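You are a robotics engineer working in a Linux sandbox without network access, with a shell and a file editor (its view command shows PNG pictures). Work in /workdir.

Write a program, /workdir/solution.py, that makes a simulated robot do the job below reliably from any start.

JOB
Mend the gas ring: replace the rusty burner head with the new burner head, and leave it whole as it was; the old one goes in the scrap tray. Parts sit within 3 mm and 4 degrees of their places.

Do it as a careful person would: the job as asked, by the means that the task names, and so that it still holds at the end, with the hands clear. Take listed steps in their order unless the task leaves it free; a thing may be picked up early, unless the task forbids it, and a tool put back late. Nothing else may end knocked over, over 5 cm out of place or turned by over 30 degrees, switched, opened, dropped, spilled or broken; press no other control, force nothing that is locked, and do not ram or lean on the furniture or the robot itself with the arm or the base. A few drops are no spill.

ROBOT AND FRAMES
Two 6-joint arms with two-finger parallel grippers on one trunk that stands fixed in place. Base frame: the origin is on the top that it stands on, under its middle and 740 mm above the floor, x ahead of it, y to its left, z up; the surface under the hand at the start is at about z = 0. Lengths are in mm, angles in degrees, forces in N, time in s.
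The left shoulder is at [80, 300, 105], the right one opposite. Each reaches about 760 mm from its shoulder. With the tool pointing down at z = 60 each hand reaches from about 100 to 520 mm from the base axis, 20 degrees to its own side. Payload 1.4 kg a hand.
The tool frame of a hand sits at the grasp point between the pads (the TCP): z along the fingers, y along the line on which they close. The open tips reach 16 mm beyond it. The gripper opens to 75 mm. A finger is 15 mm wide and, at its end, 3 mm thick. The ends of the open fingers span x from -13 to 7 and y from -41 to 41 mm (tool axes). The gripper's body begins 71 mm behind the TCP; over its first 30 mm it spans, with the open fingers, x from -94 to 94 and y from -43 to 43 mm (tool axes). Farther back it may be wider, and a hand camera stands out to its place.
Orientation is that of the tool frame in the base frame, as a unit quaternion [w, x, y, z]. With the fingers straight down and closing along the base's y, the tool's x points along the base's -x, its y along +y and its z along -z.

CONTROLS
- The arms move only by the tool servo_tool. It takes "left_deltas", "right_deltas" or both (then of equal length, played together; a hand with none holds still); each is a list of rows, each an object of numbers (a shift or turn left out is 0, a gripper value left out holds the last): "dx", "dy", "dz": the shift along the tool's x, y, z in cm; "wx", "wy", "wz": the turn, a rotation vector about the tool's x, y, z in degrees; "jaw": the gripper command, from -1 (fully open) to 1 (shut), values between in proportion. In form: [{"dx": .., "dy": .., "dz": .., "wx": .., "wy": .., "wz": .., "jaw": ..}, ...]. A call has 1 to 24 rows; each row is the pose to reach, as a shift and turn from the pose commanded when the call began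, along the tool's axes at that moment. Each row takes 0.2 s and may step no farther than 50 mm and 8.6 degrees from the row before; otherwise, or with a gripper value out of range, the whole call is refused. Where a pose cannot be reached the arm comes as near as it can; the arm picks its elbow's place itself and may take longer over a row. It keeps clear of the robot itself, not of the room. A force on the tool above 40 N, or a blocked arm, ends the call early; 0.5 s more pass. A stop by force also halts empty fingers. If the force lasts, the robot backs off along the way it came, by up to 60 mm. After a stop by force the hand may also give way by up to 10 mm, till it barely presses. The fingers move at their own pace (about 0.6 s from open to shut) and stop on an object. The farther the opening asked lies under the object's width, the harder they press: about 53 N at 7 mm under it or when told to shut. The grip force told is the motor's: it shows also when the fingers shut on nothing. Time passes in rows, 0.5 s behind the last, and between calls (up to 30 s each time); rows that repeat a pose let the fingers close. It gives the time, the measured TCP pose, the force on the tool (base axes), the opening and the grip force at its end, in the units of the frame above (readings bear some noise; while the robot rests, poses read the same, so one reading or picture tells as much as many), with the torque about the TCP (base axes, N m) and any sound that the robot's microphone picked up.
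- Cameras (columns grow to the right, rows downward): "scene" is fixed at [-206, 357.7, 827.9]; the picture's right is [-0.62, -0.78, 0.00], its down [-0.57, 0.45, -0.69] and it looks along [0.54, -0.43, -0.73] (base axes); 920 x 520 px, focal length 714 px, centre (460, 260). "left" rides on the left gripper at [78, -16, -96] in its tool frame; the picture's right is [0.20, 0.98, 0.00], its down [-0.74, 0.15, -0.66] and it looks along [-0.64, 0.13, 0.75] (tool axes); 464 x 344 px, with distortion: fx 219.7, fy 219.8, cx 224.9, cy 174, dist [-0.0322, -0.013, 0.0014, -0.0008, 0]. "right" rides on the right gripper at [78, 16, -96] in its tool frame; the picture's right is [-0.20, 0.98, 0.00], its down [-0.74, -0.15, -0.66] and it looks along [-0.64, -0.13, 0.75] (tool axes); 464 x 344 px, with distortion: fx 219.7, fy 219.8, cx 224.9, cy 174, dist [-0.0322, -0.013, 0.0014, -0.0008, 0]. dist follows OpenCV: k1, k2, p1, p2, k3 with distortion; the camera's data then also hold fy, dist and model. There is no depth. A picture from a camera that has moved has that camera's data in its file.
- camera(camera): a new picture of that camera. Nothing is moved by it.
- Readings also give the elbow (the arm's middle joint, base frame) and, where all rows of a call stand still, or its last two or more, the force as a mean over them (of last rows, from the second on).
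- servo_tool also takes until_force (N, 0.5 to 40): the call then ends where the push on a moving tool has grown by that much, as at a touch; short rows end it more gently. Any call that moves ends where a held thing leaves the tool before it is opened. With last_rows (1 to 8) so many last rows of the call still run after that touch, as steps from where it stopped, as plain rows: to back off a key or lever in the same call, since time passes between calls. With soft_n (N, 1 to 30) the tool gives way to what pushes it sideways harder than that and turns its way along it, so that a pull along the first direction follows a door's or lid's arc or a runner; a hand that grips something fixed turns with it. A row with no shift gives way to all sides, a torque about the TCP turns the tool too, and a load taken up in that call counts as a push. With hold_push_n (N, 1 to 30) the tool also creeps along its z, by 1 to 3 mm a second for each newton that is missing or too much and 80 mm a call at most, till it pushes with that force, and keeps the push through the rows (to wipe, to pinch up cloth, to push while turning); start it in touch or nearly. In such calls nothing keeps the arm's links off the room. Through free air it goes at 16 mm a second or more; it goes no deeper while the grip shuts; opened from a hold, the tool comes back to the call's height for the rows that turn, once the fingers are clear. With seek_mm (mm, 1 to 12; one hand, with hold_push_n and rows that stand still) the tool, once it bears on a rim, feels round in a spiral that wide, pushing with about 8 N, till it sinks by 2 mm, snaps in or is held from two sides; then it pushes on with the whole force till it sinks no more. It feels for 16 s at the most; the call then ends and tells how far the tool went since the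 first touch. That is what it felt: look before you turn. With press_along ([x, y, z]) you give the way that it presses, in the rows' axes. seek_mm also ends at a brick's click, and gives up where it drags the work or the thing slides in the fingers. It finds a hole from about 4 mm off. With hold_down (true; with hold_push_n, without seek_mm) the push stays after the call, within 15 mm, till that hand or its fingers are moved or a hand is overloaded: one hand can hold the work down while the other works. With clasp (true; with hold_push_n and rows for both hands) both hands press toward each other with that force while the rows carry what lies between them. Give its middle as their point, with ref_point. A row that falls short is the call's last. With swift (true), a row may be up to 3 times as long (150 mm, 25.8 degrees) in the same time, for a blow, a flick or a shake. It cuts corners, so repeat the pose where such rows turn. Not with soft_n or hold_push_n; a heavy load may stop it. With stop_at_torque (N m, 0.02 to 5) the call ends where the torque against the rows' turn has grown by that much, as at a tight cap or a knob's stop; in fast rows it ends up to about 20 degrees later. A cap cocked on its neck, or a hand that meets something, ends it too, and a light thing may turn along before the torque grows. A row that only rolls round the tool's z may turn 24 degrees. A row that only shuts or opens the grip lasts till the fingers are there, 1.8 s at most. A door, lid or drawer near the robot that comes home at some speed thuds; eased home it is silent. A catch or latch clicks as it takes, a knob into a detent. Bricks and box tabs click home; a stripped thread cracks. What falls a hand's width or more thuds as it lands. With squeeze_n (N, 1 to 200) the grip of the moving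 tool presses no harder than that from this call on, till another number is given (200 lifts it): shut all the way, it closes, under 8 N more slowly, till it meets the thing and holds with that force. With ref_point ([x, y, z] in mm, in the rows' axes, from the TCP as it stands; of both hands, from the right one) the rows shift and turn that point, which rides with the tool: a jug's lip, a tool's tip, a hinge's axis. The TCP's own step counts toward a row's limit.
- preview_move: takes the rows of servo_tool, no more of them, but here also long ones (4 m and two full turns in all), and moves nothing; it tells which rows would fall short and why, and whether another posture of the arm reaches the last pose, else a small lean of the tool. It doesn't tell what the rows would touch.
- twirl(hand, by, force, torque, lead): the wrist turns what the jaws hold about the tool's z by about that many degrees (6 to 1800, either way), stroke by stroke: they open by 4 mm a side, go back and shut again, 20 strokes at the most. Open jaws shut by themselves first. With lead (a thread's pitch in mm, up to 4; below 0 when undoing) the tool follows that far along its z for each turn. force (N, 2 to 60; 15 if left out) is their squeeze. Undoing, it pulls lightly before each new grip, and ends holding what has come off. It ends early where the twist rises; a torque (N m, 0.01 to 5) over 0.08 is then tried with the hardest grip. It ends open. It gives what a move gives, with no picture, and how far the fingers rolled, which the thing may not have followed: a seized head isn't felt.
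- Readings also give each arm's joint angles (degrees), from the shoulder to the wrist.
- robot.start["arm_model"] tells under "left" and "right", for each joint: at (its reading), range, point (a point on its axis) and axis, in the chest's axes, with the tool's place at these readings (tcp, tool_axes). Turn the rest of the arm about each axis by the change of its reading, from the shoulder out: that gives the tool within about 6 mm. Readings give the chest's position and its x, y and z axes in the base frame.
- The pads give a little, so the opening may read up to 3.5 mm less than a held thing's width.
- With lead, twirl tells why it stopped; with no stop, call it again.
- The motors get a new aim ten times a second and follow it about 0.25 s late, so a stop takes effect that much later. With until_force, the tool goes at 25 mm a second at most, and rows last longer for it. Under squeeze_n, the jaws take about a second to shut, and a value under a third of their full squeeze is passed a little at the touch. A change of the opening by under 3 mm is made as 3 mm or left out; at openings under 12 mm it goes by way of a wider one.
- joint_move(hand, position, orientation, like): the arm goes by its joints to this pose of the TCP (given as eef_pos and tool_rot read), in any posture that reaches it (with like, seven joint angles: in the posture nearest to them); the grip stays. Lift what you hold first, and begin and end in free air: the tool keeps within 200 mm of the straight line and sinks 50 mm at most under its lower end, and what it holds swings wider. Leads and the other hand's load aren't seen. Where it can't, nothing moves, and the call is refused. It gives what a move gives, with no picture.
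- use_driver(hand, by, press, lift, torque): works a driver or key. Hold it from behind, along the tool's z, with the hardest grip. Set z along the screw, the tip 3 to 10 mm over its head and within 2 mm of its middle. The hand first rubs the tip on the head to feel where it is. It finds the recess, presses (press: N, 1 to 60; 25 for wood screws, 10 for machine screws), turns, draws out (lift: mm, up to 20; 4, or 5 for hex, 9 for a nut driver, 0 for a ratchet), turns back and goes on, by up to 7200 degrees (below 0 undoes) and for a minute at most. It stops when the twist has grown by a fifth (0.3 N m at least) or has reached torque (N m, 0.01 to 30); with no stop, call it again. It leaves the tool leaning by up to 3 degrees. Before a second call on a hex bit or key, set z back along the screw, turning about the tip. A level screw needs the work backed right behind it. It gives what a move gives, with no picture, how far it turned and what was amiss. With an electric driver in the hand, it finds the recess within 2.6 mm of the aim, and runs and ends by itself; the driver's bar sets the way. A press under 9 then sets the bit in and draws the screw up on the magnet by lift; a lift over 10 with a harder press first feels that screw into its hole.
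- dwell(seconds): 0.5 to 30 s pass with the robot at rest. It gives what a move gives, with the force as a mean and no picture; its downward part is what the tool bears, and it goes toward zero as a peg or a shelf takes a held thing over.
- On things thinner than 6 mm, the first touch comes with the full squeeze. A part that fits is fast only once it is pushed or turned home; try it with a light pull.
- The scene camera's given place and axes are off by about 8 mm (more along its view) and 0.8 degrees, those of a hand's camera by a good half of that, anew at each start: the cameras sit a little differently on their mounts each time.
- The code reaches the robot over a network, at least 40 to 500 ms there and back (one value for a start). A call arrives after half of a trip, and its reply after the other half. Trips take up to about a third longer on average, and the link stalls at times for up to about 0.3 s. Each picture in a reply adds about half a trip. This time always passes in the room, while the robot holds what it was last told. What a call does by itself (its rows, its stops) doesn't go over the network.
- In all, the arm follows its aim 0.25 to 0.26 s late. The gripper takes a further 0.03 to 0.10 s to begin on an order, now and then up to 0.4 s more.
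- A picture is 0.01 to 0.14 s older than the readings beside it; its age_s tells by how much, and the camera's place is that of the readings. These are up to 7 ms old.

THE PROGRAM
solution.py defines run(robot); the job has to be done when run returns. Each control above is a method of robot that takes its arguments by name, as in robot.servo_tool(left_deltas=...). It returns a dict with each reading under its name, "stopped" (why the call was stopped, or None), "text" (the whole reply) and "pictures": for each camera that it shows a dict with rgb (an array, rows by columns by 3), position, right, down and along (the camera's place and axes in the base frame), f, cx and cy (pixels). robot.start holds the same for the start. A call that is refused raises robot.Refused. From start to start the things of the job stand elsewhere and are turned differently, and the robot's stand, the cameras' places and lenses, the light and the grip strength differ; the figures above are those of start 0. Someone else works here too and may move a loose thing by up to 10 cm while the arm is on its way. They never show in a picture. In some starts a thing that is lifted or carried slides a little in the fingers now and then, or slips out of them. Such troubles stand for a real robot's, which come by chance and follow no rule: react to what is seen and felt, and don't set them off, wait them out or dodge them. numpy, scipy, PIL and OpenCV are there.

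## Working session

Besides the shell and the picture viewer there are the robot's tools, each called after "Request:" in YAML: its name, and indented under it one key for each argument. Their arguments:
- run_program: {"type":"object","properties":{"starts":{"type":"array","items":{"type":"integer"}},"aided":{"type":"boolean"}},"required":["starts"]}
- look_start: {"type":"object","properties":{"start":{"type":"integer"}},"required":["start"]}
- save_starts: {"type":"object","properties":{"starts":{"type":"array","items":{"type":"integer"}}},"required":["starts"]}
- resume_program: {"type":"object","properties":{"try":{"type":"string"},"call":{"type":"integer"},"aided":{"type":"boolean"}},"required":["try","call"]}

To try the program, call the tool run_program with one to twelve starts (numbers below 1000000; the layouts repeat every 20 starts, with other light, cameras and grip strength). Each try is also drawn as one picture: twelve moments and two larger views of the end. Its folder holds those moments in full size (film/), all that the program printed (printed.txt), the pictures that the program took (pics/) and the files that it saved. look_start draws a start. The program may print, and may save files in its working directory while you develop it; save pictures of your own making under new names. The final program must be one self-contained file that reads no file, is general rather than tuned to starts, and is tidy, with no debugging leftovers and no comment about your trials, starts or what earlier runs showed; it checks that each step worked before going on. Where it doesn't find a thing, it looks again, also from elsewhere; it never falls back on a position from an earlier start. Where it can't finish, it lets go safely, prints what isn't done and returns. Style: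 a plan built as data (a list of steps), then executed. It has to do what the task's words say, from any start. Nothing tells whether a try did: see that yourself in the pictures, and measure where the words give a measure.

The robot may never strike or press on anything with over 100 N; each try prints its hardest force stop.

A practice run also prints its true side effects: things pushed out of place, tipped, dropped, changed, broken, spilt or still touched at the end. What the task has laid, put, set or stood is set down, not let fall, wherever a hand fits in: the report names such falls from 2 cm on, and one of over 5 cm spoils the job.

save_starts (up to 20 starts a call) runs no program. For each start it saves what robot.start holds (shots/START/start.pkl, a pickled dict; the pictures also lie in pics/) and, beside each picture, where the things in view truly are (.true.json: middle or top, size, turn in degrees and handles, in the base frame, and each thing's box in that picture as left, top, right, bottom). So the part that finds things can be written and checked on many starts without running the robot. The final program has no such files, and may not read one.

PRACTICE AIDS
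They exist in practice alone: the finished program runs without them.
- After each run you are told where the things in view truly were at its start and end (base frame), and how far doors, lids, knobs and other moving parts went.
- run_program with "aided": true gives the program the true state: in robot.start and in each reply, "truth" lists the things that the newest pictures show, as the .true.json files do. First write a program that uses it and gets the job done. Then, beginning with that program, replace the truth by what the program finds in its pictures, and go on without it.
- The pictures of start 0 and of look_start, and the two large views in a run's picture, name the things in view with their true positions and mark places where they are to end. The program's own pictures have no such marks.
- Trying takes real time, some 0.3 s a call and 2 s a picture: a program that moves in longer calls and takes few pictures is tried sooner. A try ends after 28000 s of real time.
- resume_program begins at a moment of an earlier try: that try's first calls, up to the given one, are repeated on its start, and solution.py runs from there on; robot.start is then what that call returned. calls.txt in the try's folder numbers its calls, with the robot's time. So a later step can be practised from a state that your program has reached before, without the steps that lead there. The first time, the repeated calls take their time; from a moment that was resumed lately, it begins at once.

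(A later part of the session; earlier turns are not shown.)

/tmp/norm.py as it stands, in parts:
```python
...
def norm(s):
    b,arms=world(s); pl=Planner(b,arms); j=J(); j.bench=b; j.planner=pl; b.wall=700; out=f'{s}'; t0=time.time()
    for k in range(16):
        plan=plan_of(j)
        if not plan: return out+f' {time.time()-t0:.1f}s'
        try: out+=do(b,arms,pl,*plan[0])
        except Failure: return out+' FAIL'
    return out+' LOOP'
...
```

```bash
cd /workdir; echo ------; cat tools/ev.sh; ls runs/035_start139 runs/035_start139/film
```

```text
------
#!/bin/bash
# ev.sh run : events
grep -E "^\[[0-9]+ t[0-9]+\] (pick|gauge_side|judge|lose|FAILURE|  !!|search|confirm|lower)" /workdir/runs/$1/log.txt | grep -vE "${2:-^$}" | sed -E 's/ => None//; s/ +/ /g; s/burner //g; s/\.0([],])/\1/g; s/; the commanded pose is now the measured one//; s/\(the readings are from after the stop\)//' | cut -c1-${W:-190}
runs/035_start139:
calls.txt
film
film.png
pics
printed.txt
solution.py

runs/035_start139/film:
00_0s.png
01_32s.png
02_57s.png
03_80s.png
04_106s.png
05_132s.png
06_189s.png
07_234s.png
08_295s.png
09_368s.png
10_458s.png
11_545s.png
```

View /workdir/runs/035_start139/film.png

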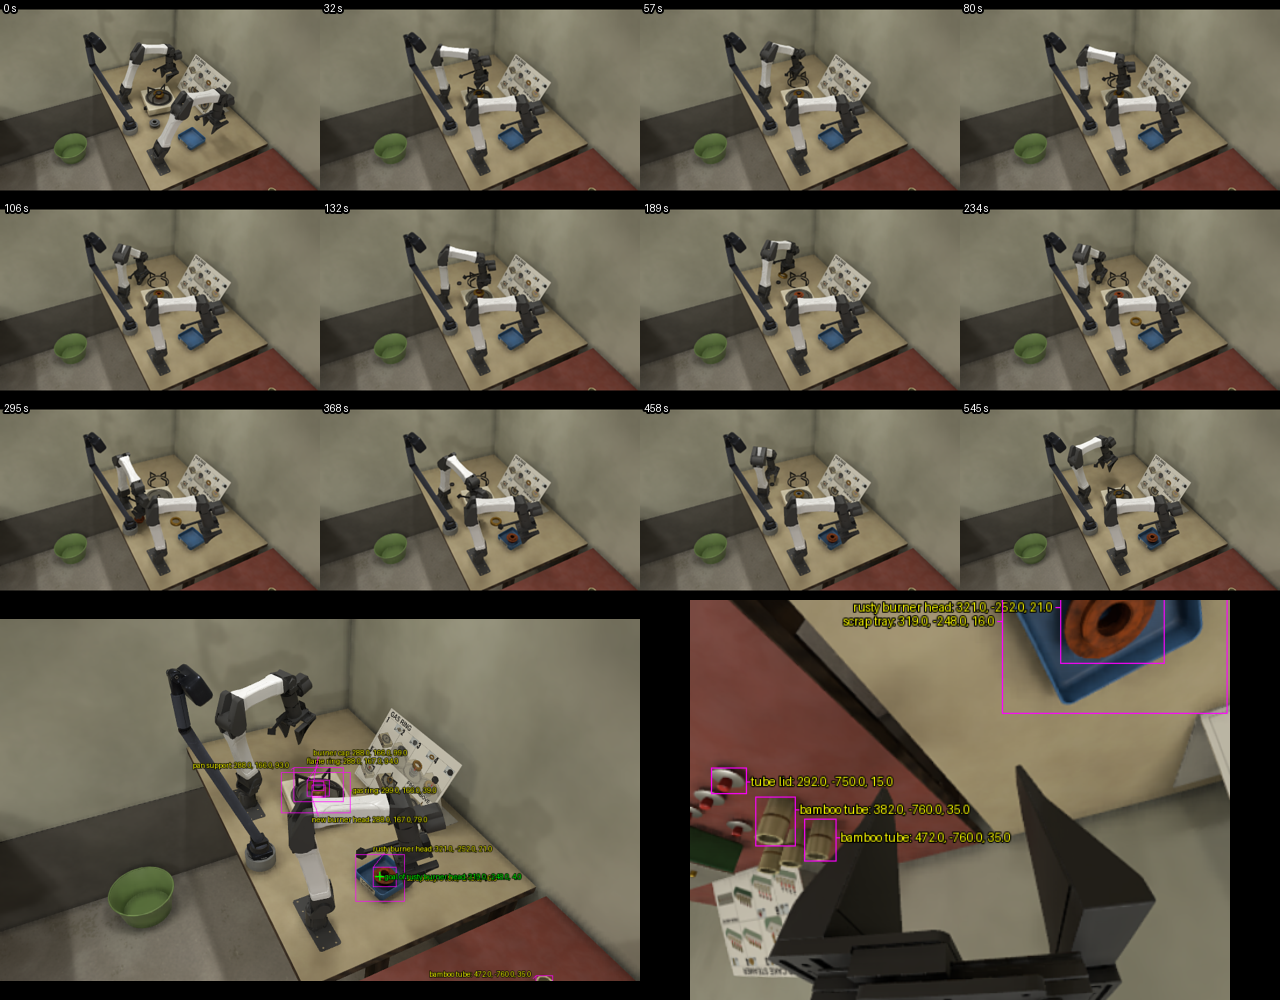

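View /workdir/runs/035_start137/film.png

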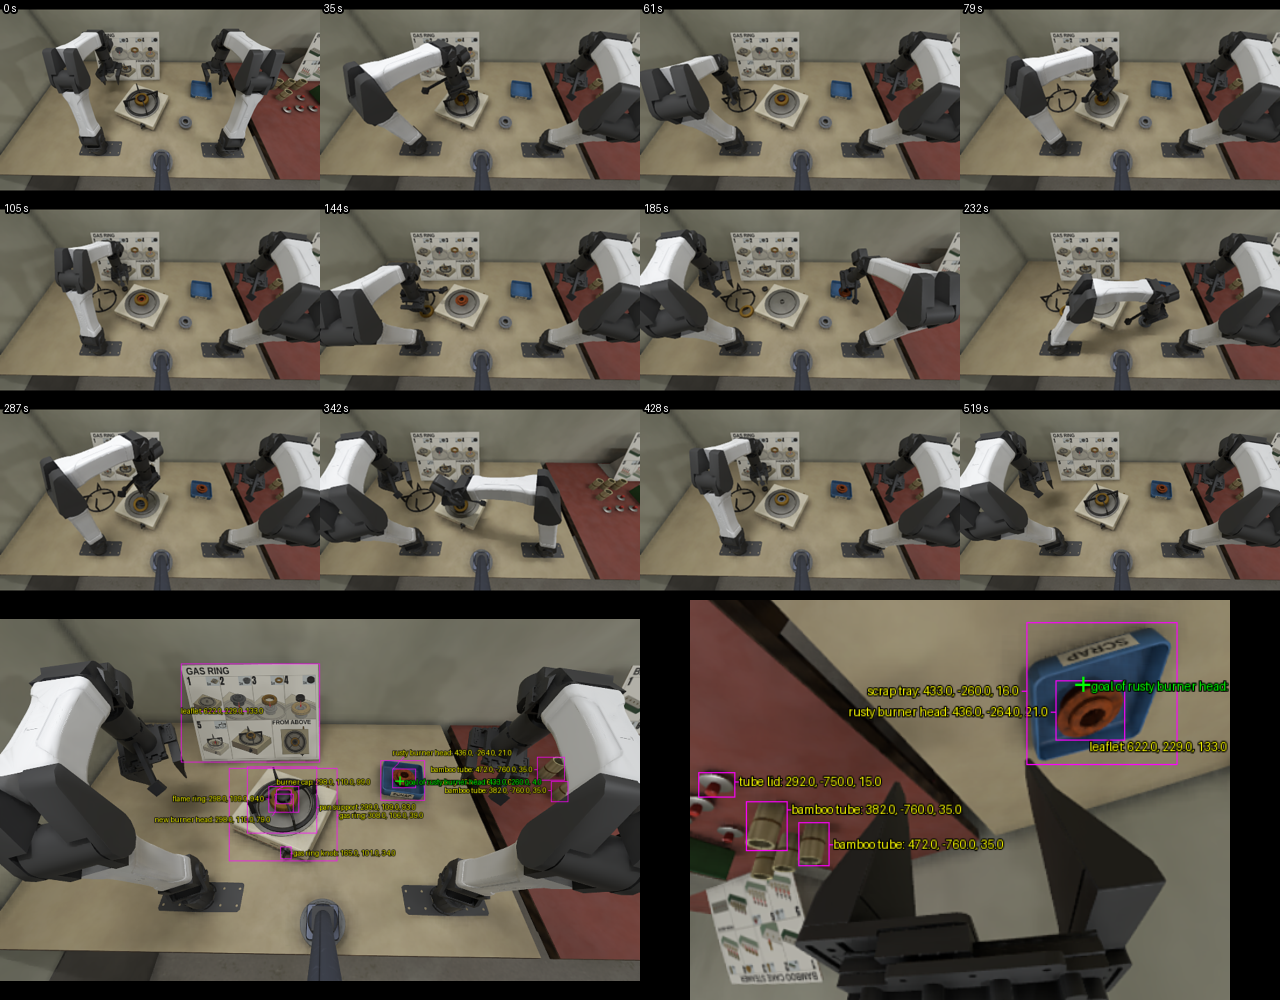

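View /workdir/runs/035_start135/film.png

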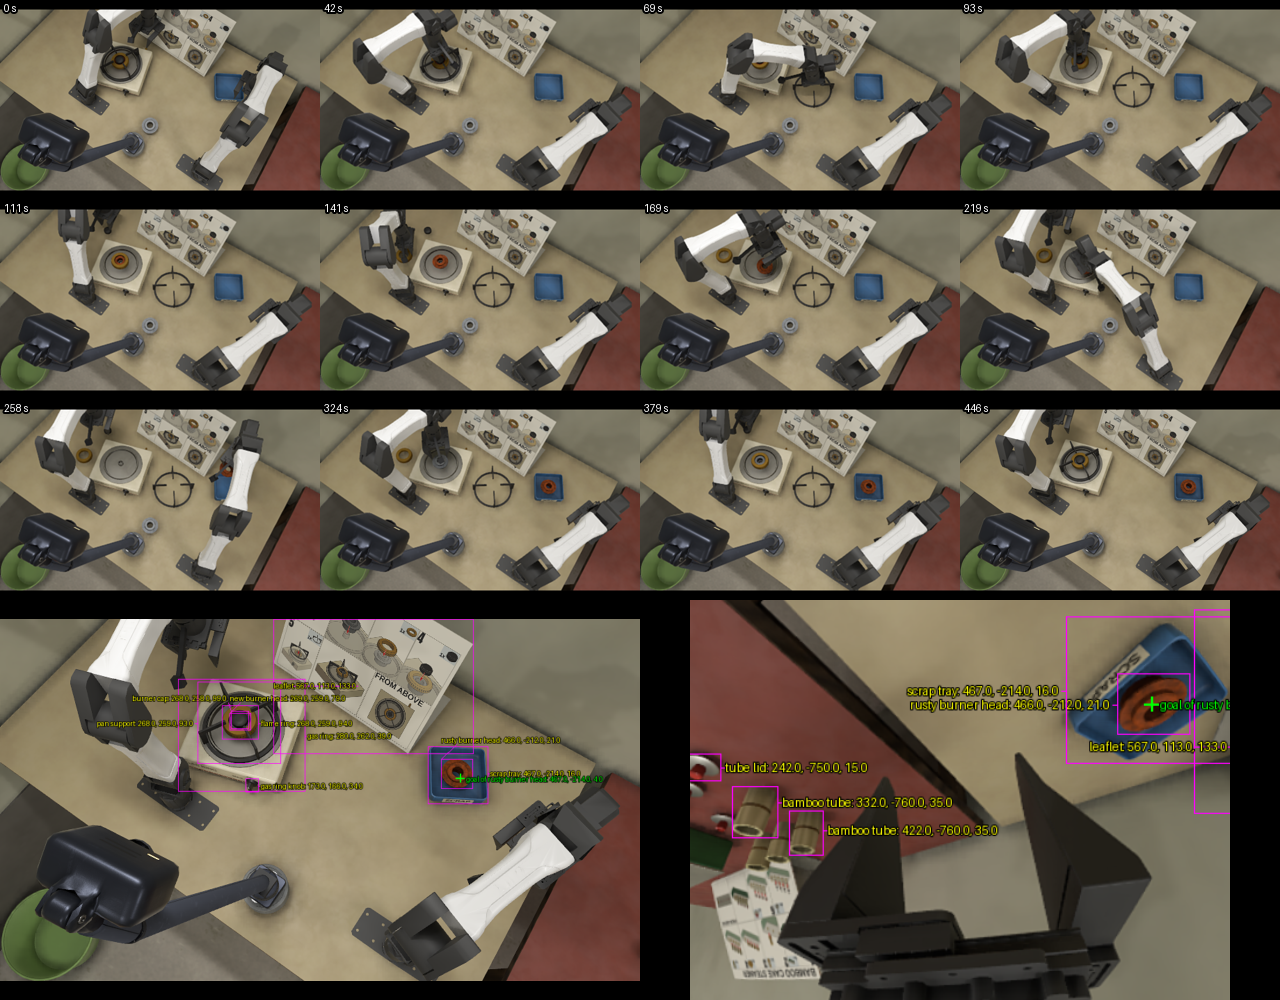

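```bash
cd /workdir && for s in 135 137 139; do echo == $s; grep -n -i "left the tool" runs/035_start$s/calls.txt | cut -c1-200; ls runs/035_start$s/pics | grep png | wc -l; done; head -5 runs/035_start139/calls.txt | cut -c1-200; ls runs/035_start139/pics | grep png | tail -8
```

```text
== 135
60
== 137
63
== 139
67
1 0.3 s camera
2 17.3 s servo_tool
3 19.1 s servo_tool
4 22.2 s servo_tool
5 22.6 s camera
330_left.png
333_left.png
336_left.png
340_left.png
344_left.png
348_left.png
353_left.png
363_left.png
```

```bash
cd /workdir && python3 - <<'E'
import glob, cv2, numpy as np
tiles=[]
for s in range(128,140):
    fs=sorted(glob.glob(f'runs/035_start{s}/pics/*_left.png'))
    im=cv2.imread(fs[-1]); cv2.putText(im,f'{s} {fs[-1].split("/")[-1]}',(5,18),0,0.6,(0,255,255),2); tiles.append(im)
cv2.imwrite('/tmp/end035.png',np.vstack([np.hstack(tiles[i:i+4]) for i in (0,4,8)]))
E
```

```text
(no output)
```

View /tmp/end035.png

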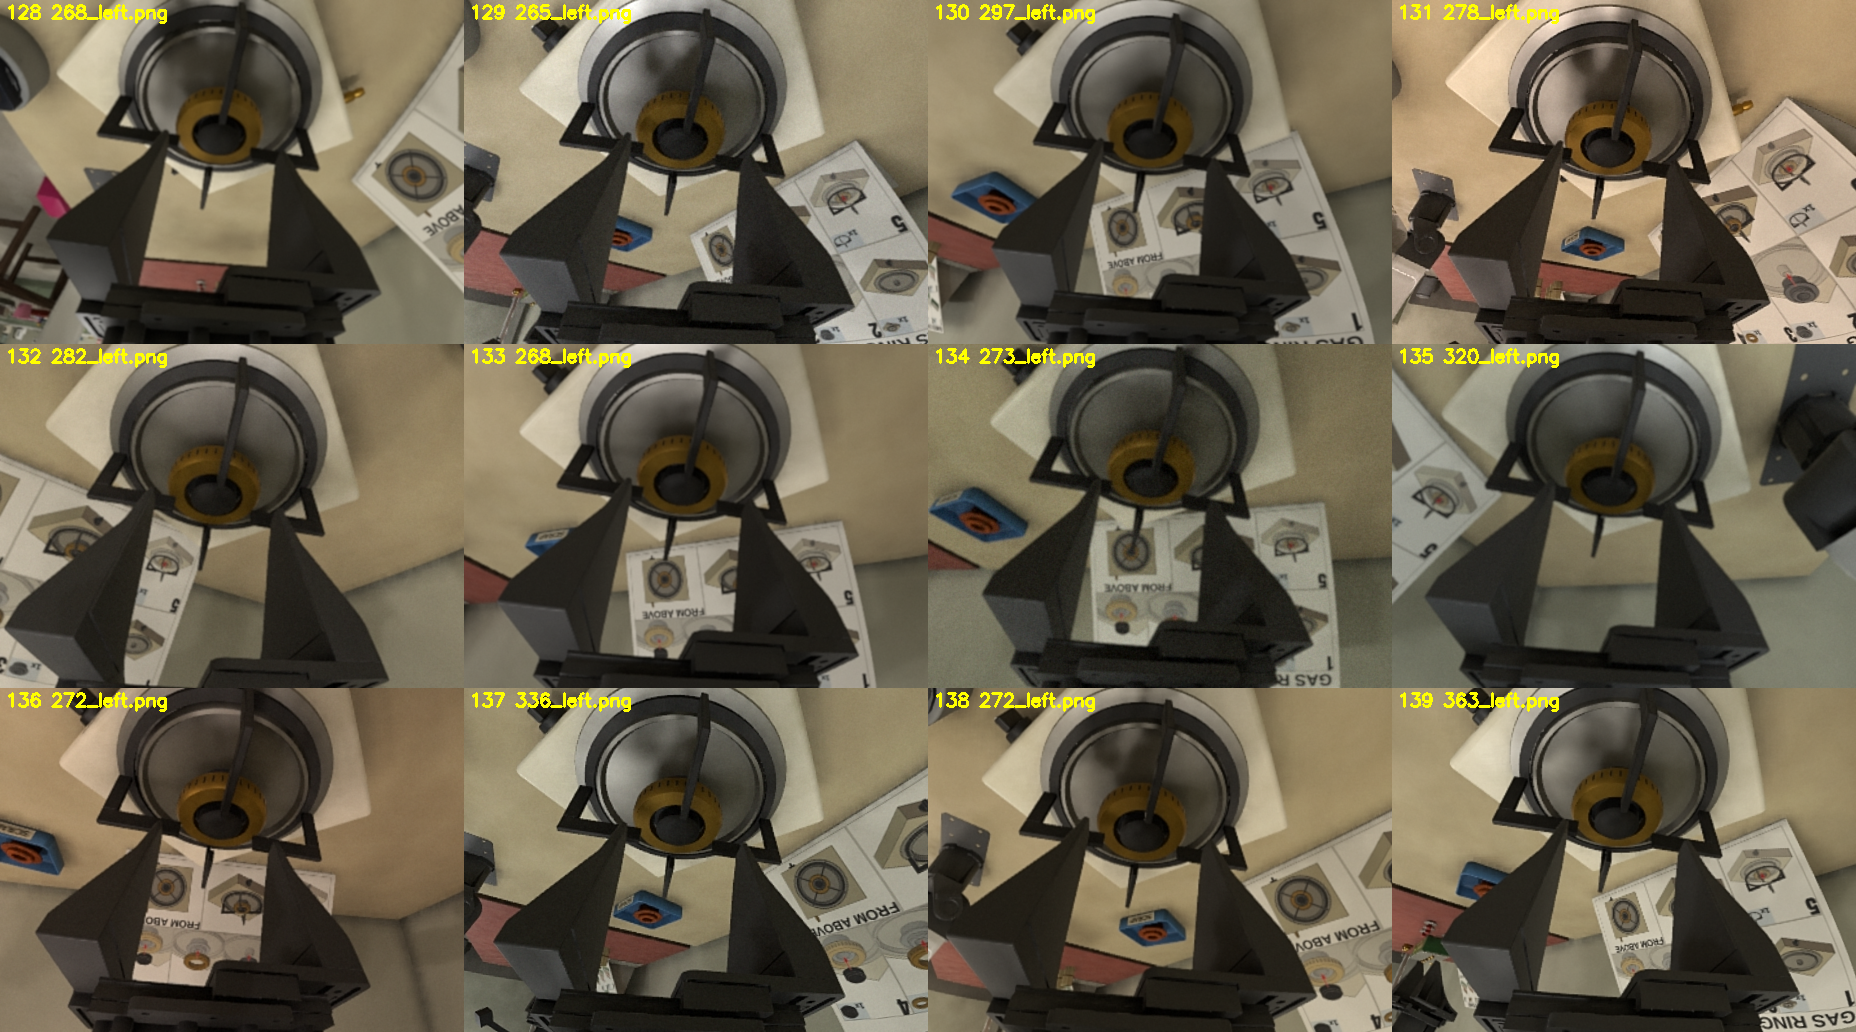

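```bash
cd /workdir && python3 - <<'E'
import glob, cv2, numpy as np
for s in (135,137,139):
    fs=sorted(glob.glob(f'runs/035_start{s}/pics/*.png'))
    tiles=[]
    for f in fs:
        im=cv2.resize(cv2.imread(f),(186,138),interpolation=cv2.INTER_AREA); cv2.putText(im,f.split('/')[-1][:-4],(3,12),0,0.42,(0,255,255),1); tiles.append(im)
    while len(tiles)%9: tiles.append(np.zeros_like(tiles[0]))
    cv2.imwrite(f'/tmp/seq{s}.png',np.vstack([np.hstack(tiles[i:i+9]) for i in range(0,len(tiles),9)]))
E
```

```text
(no output)
```

View /tmp/seq139.png

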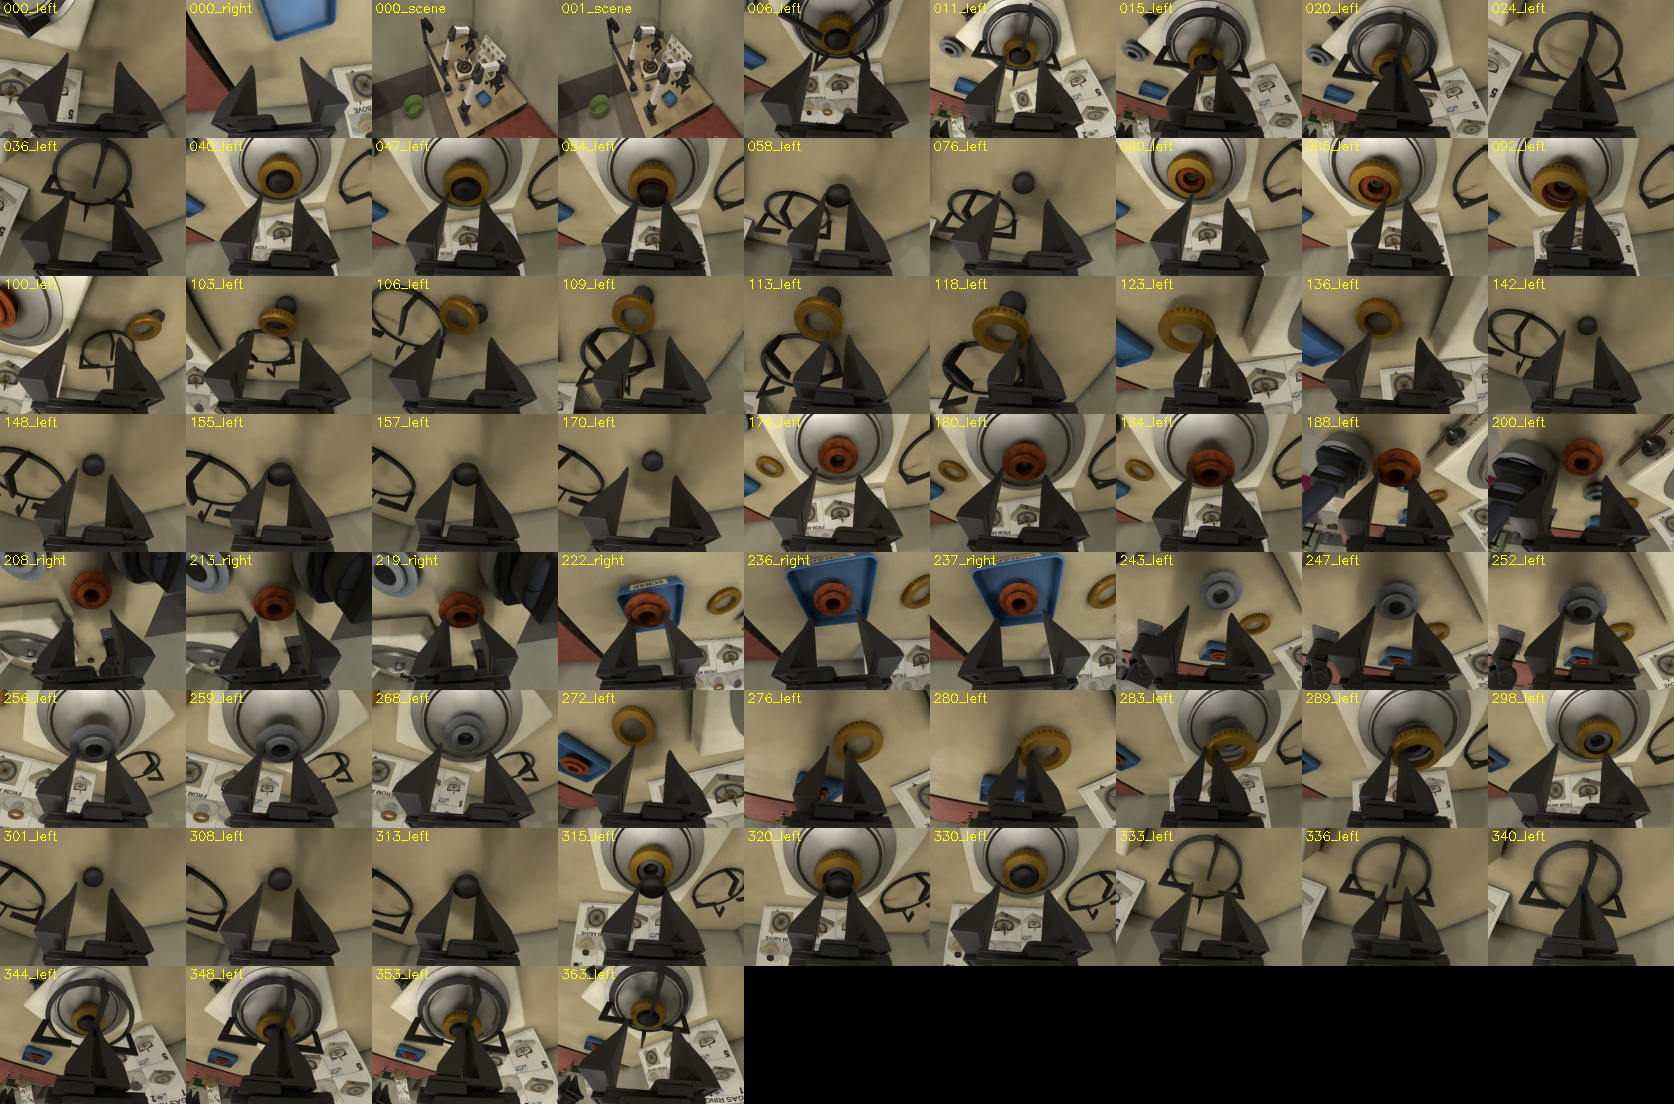

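View /tmp/seq137.png

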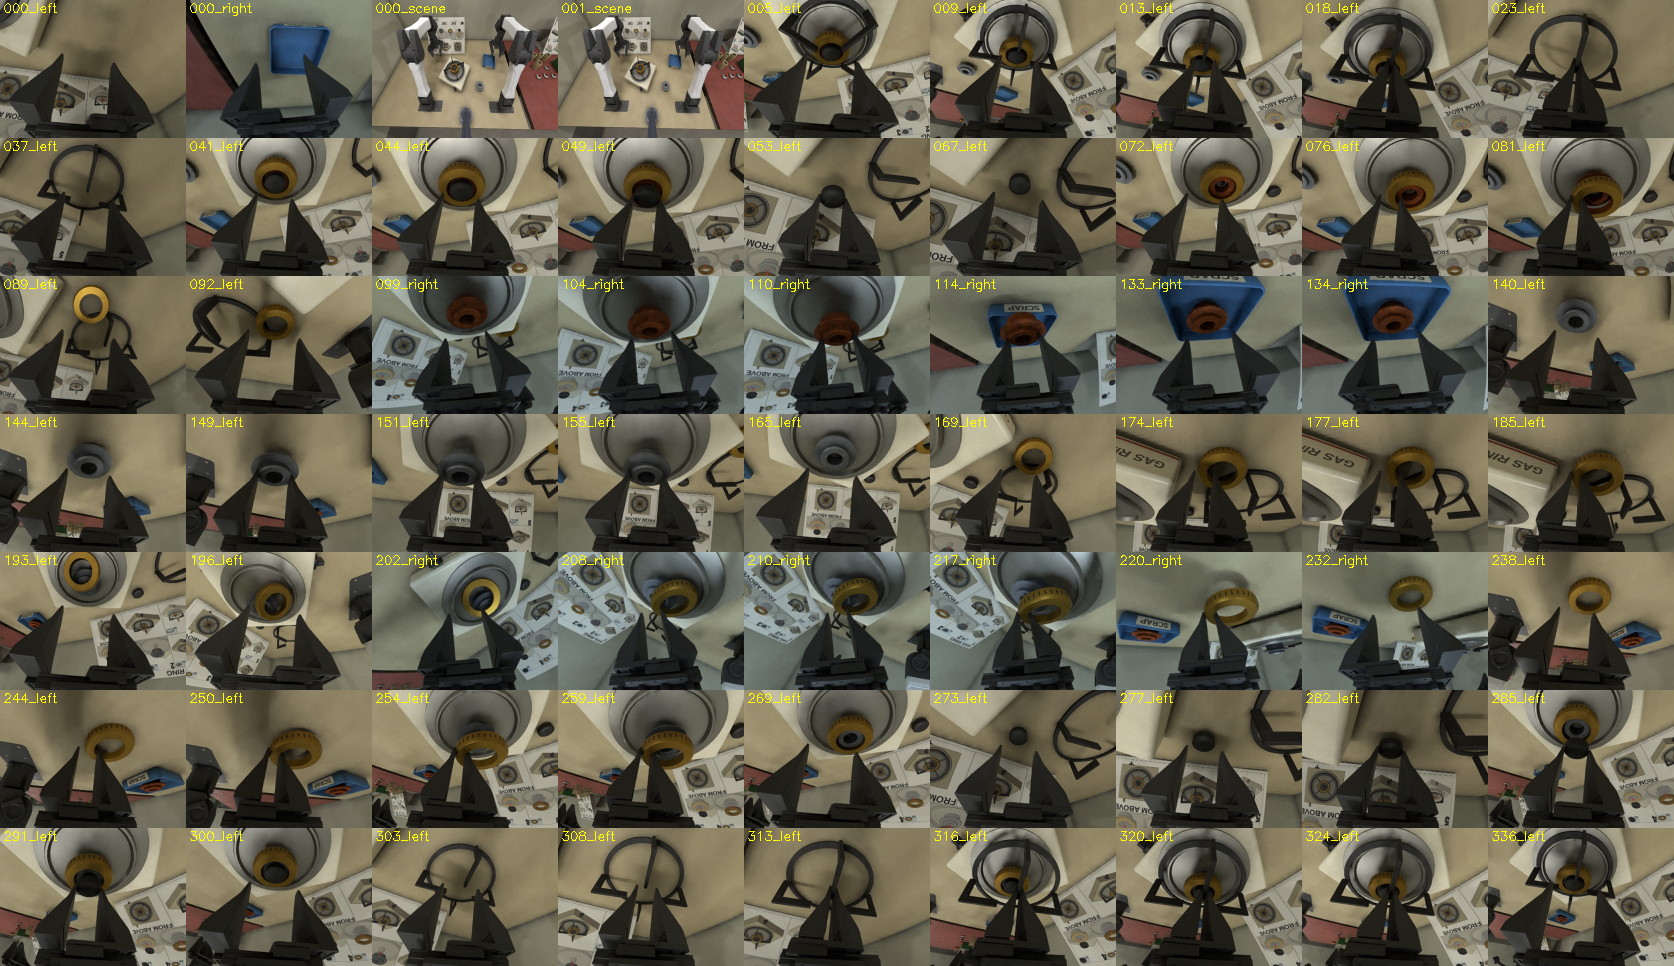

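View /tmp/seq135.png

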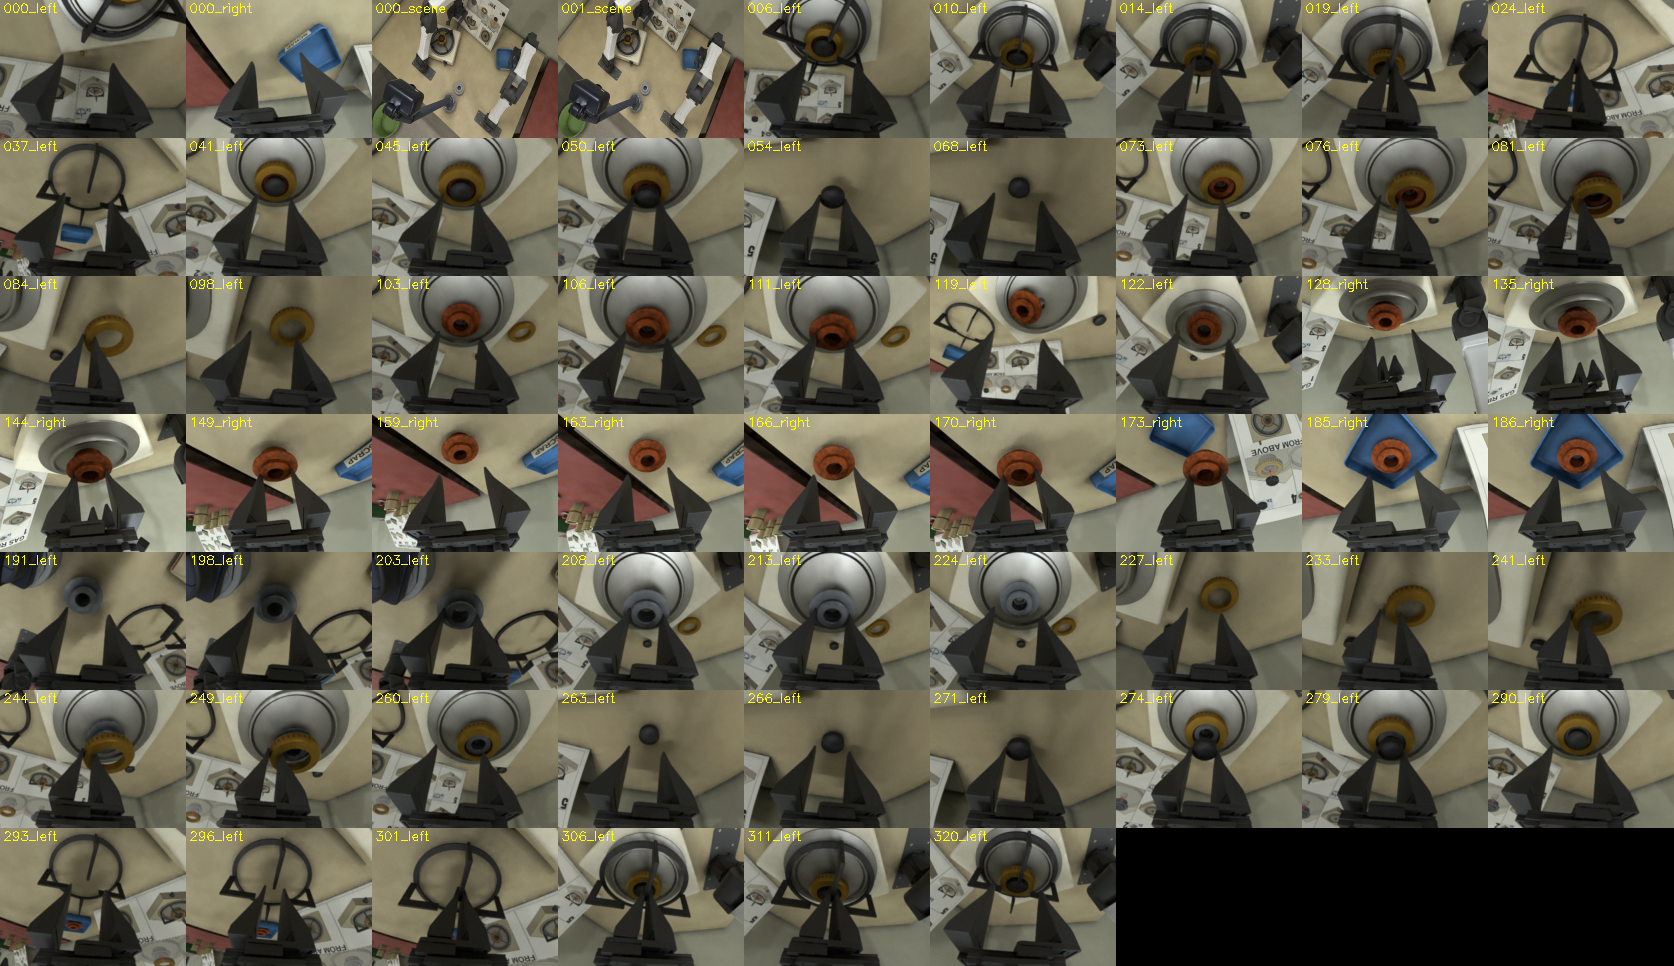

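```bash
cd /workdir && python3 - <<'E'
import numpy as np
# start xy, then end xy of head, ring, cap, support; support yaw start/end
D={128:((255,1),[(256,1),(256,1),(256,0),(254,1)],-47,-48),
129:((252,100),[(253,101),(252,100),(253,101),(254,99)],-107,-106),
130:((369,97),[(368,96),(367,97),(368,97),(369,96)],-88,-87),
131:((291,97),[(292,97),(291,97),(292,96),(291,97)],-31,-31),
132:((303,219),[(304,219),(305,219),(304,219),(304,220)],-113,-113),
133:((309,109),[(310,109),(309,108),(309,109),(310,107)],-76,-76),
134:((303,89),[(303,90),(302,90),(302,89),(303,88)],-68,-68),
135:((268,258),[(269,259),(268,259),(268,258),(268,259)],-73,-73),
136:((278,99),[(278,99),(278,100),(278,99),(278,98)],-51,-51),
137:((297,111),[(298,110),(298,109),(298,110),(299,109)],-113,-112),
138:((236,21),[(236,22),(235,21),(236,21),(236,21)],-110,-110),
139:((288,167),[(288,167),(288,167),(288,166),(288,166)],-98,-99)}
for s,(c,e,a,b) in D.items(): print(s,np.round(np.linalg.norm(np.array(e)-c,axis=1),1),b-a)
E
for d in runs/031_start* runs/035_start*; do echo "$d $(md5sum < $d/solution.py | cut -c1-8) troubles: $(grep -c Trouble $d/printed.txt) left-tool: $(grep -c 'left the tool' $d/printed.txt) notdone: $(grep -c 'Not done' $d/printed.txt)"; done; md5sum solution.py
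```

```text
128 [1.  1.  1.4 1. ] -1
129 [1.4 0.  1.4 2.2] 1
130 [1.4 2.  1.  1. ] 1
131 [1.  0.  1.4 0. ] 0
132 [1.  2.  1.  1.4] 0
133 [1.  1.  0.  2.2] 0
134 [1.  1.4 1.  1. ] 0
135 [1.4 1.  0.  1. ] 0
136 [0. 1. 0. 1.] 0
137 [1.4 2.2 1.4 2.8] 1
138 [1. 1. 0. 0.] 0
139 [0. 0. 1. 1.] -1
runs/031_start116 ca070f4c troubles: 0 left-tool: 0 notdone: 0
runs/031_start117 ca070f4c troubles: 1 left-tool: 1 notdone: 0
runs/031_start118 ca070f4c troubles: 2 left-tool: 2 notdone: 0
runs/031_start119 ca070f4c troubles: 0 left-tool: 0 notdone: 0
runs/031_start120 ca070f4c troubles: 1 left-tool: 0 notdone: 0
runs/031_start121 ca070f4c troubles: 0 left-tool: 0 notdone: 0
runs/031_start122 ca070f4c troubles: 4 left-tool: 3 notdone: 0
runs/031_start123 ca070f4c troubles: 1 left-tool: 0 notdone: 0
runs/031_start124 ca070f4c troubles: 0 left-tool: 0 notdone: 0
runs/031_start125 ca070f4c troubles: 0 left-tool: 0 notdone: 0
runs/031_start126 ca070f4c troubles: 0 left-tool: 0 notdone: 0
runs/031_start127 ca070f4c troubles: 0 left-tool: 0 notdone: 0
runs/035_start128 ca070f4c troubles: 0 left-tool: 0 notdone: 0
runs/035_start129 ca070f4c troubles: 0 left-tool: 0 notdone: 0
runs/035_start130 ca070f4c troubles: 0 left-tool: 0 notdone: 0
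runs/035_start131 ca070f4c troubles: 0 left-tool: 0 notdone: 0
runs/035_start132 ca070f4c troubles: 0 left-tool: 0 notdone: 0
runs/035_start133 ca070f4c troubles: 0 left-tool: 0 notdone: 0
runs/035_start134 ca070f4c troubles: 0 left-tool: 0 notdone: 0
runs/035_start135 ca070f4c troubles: 1 left-tool: 1 notdone: 0
runs/035_start136 ca070f4c troubles: 0 left-tool: 0 notdone: 0
runs/035_start137 ca070f4c troubles: 2 left-tool: 2 notdone: 0
runs/035_start138 ca070f4c troubles: 0 left-tool: 0 notdone: 0
runs/035_start139 ca070f4c troubles: 1 left-tool: 1 notdone: 0
ca070f4cfa3ed218be61daab402d0eed  solution.py
```

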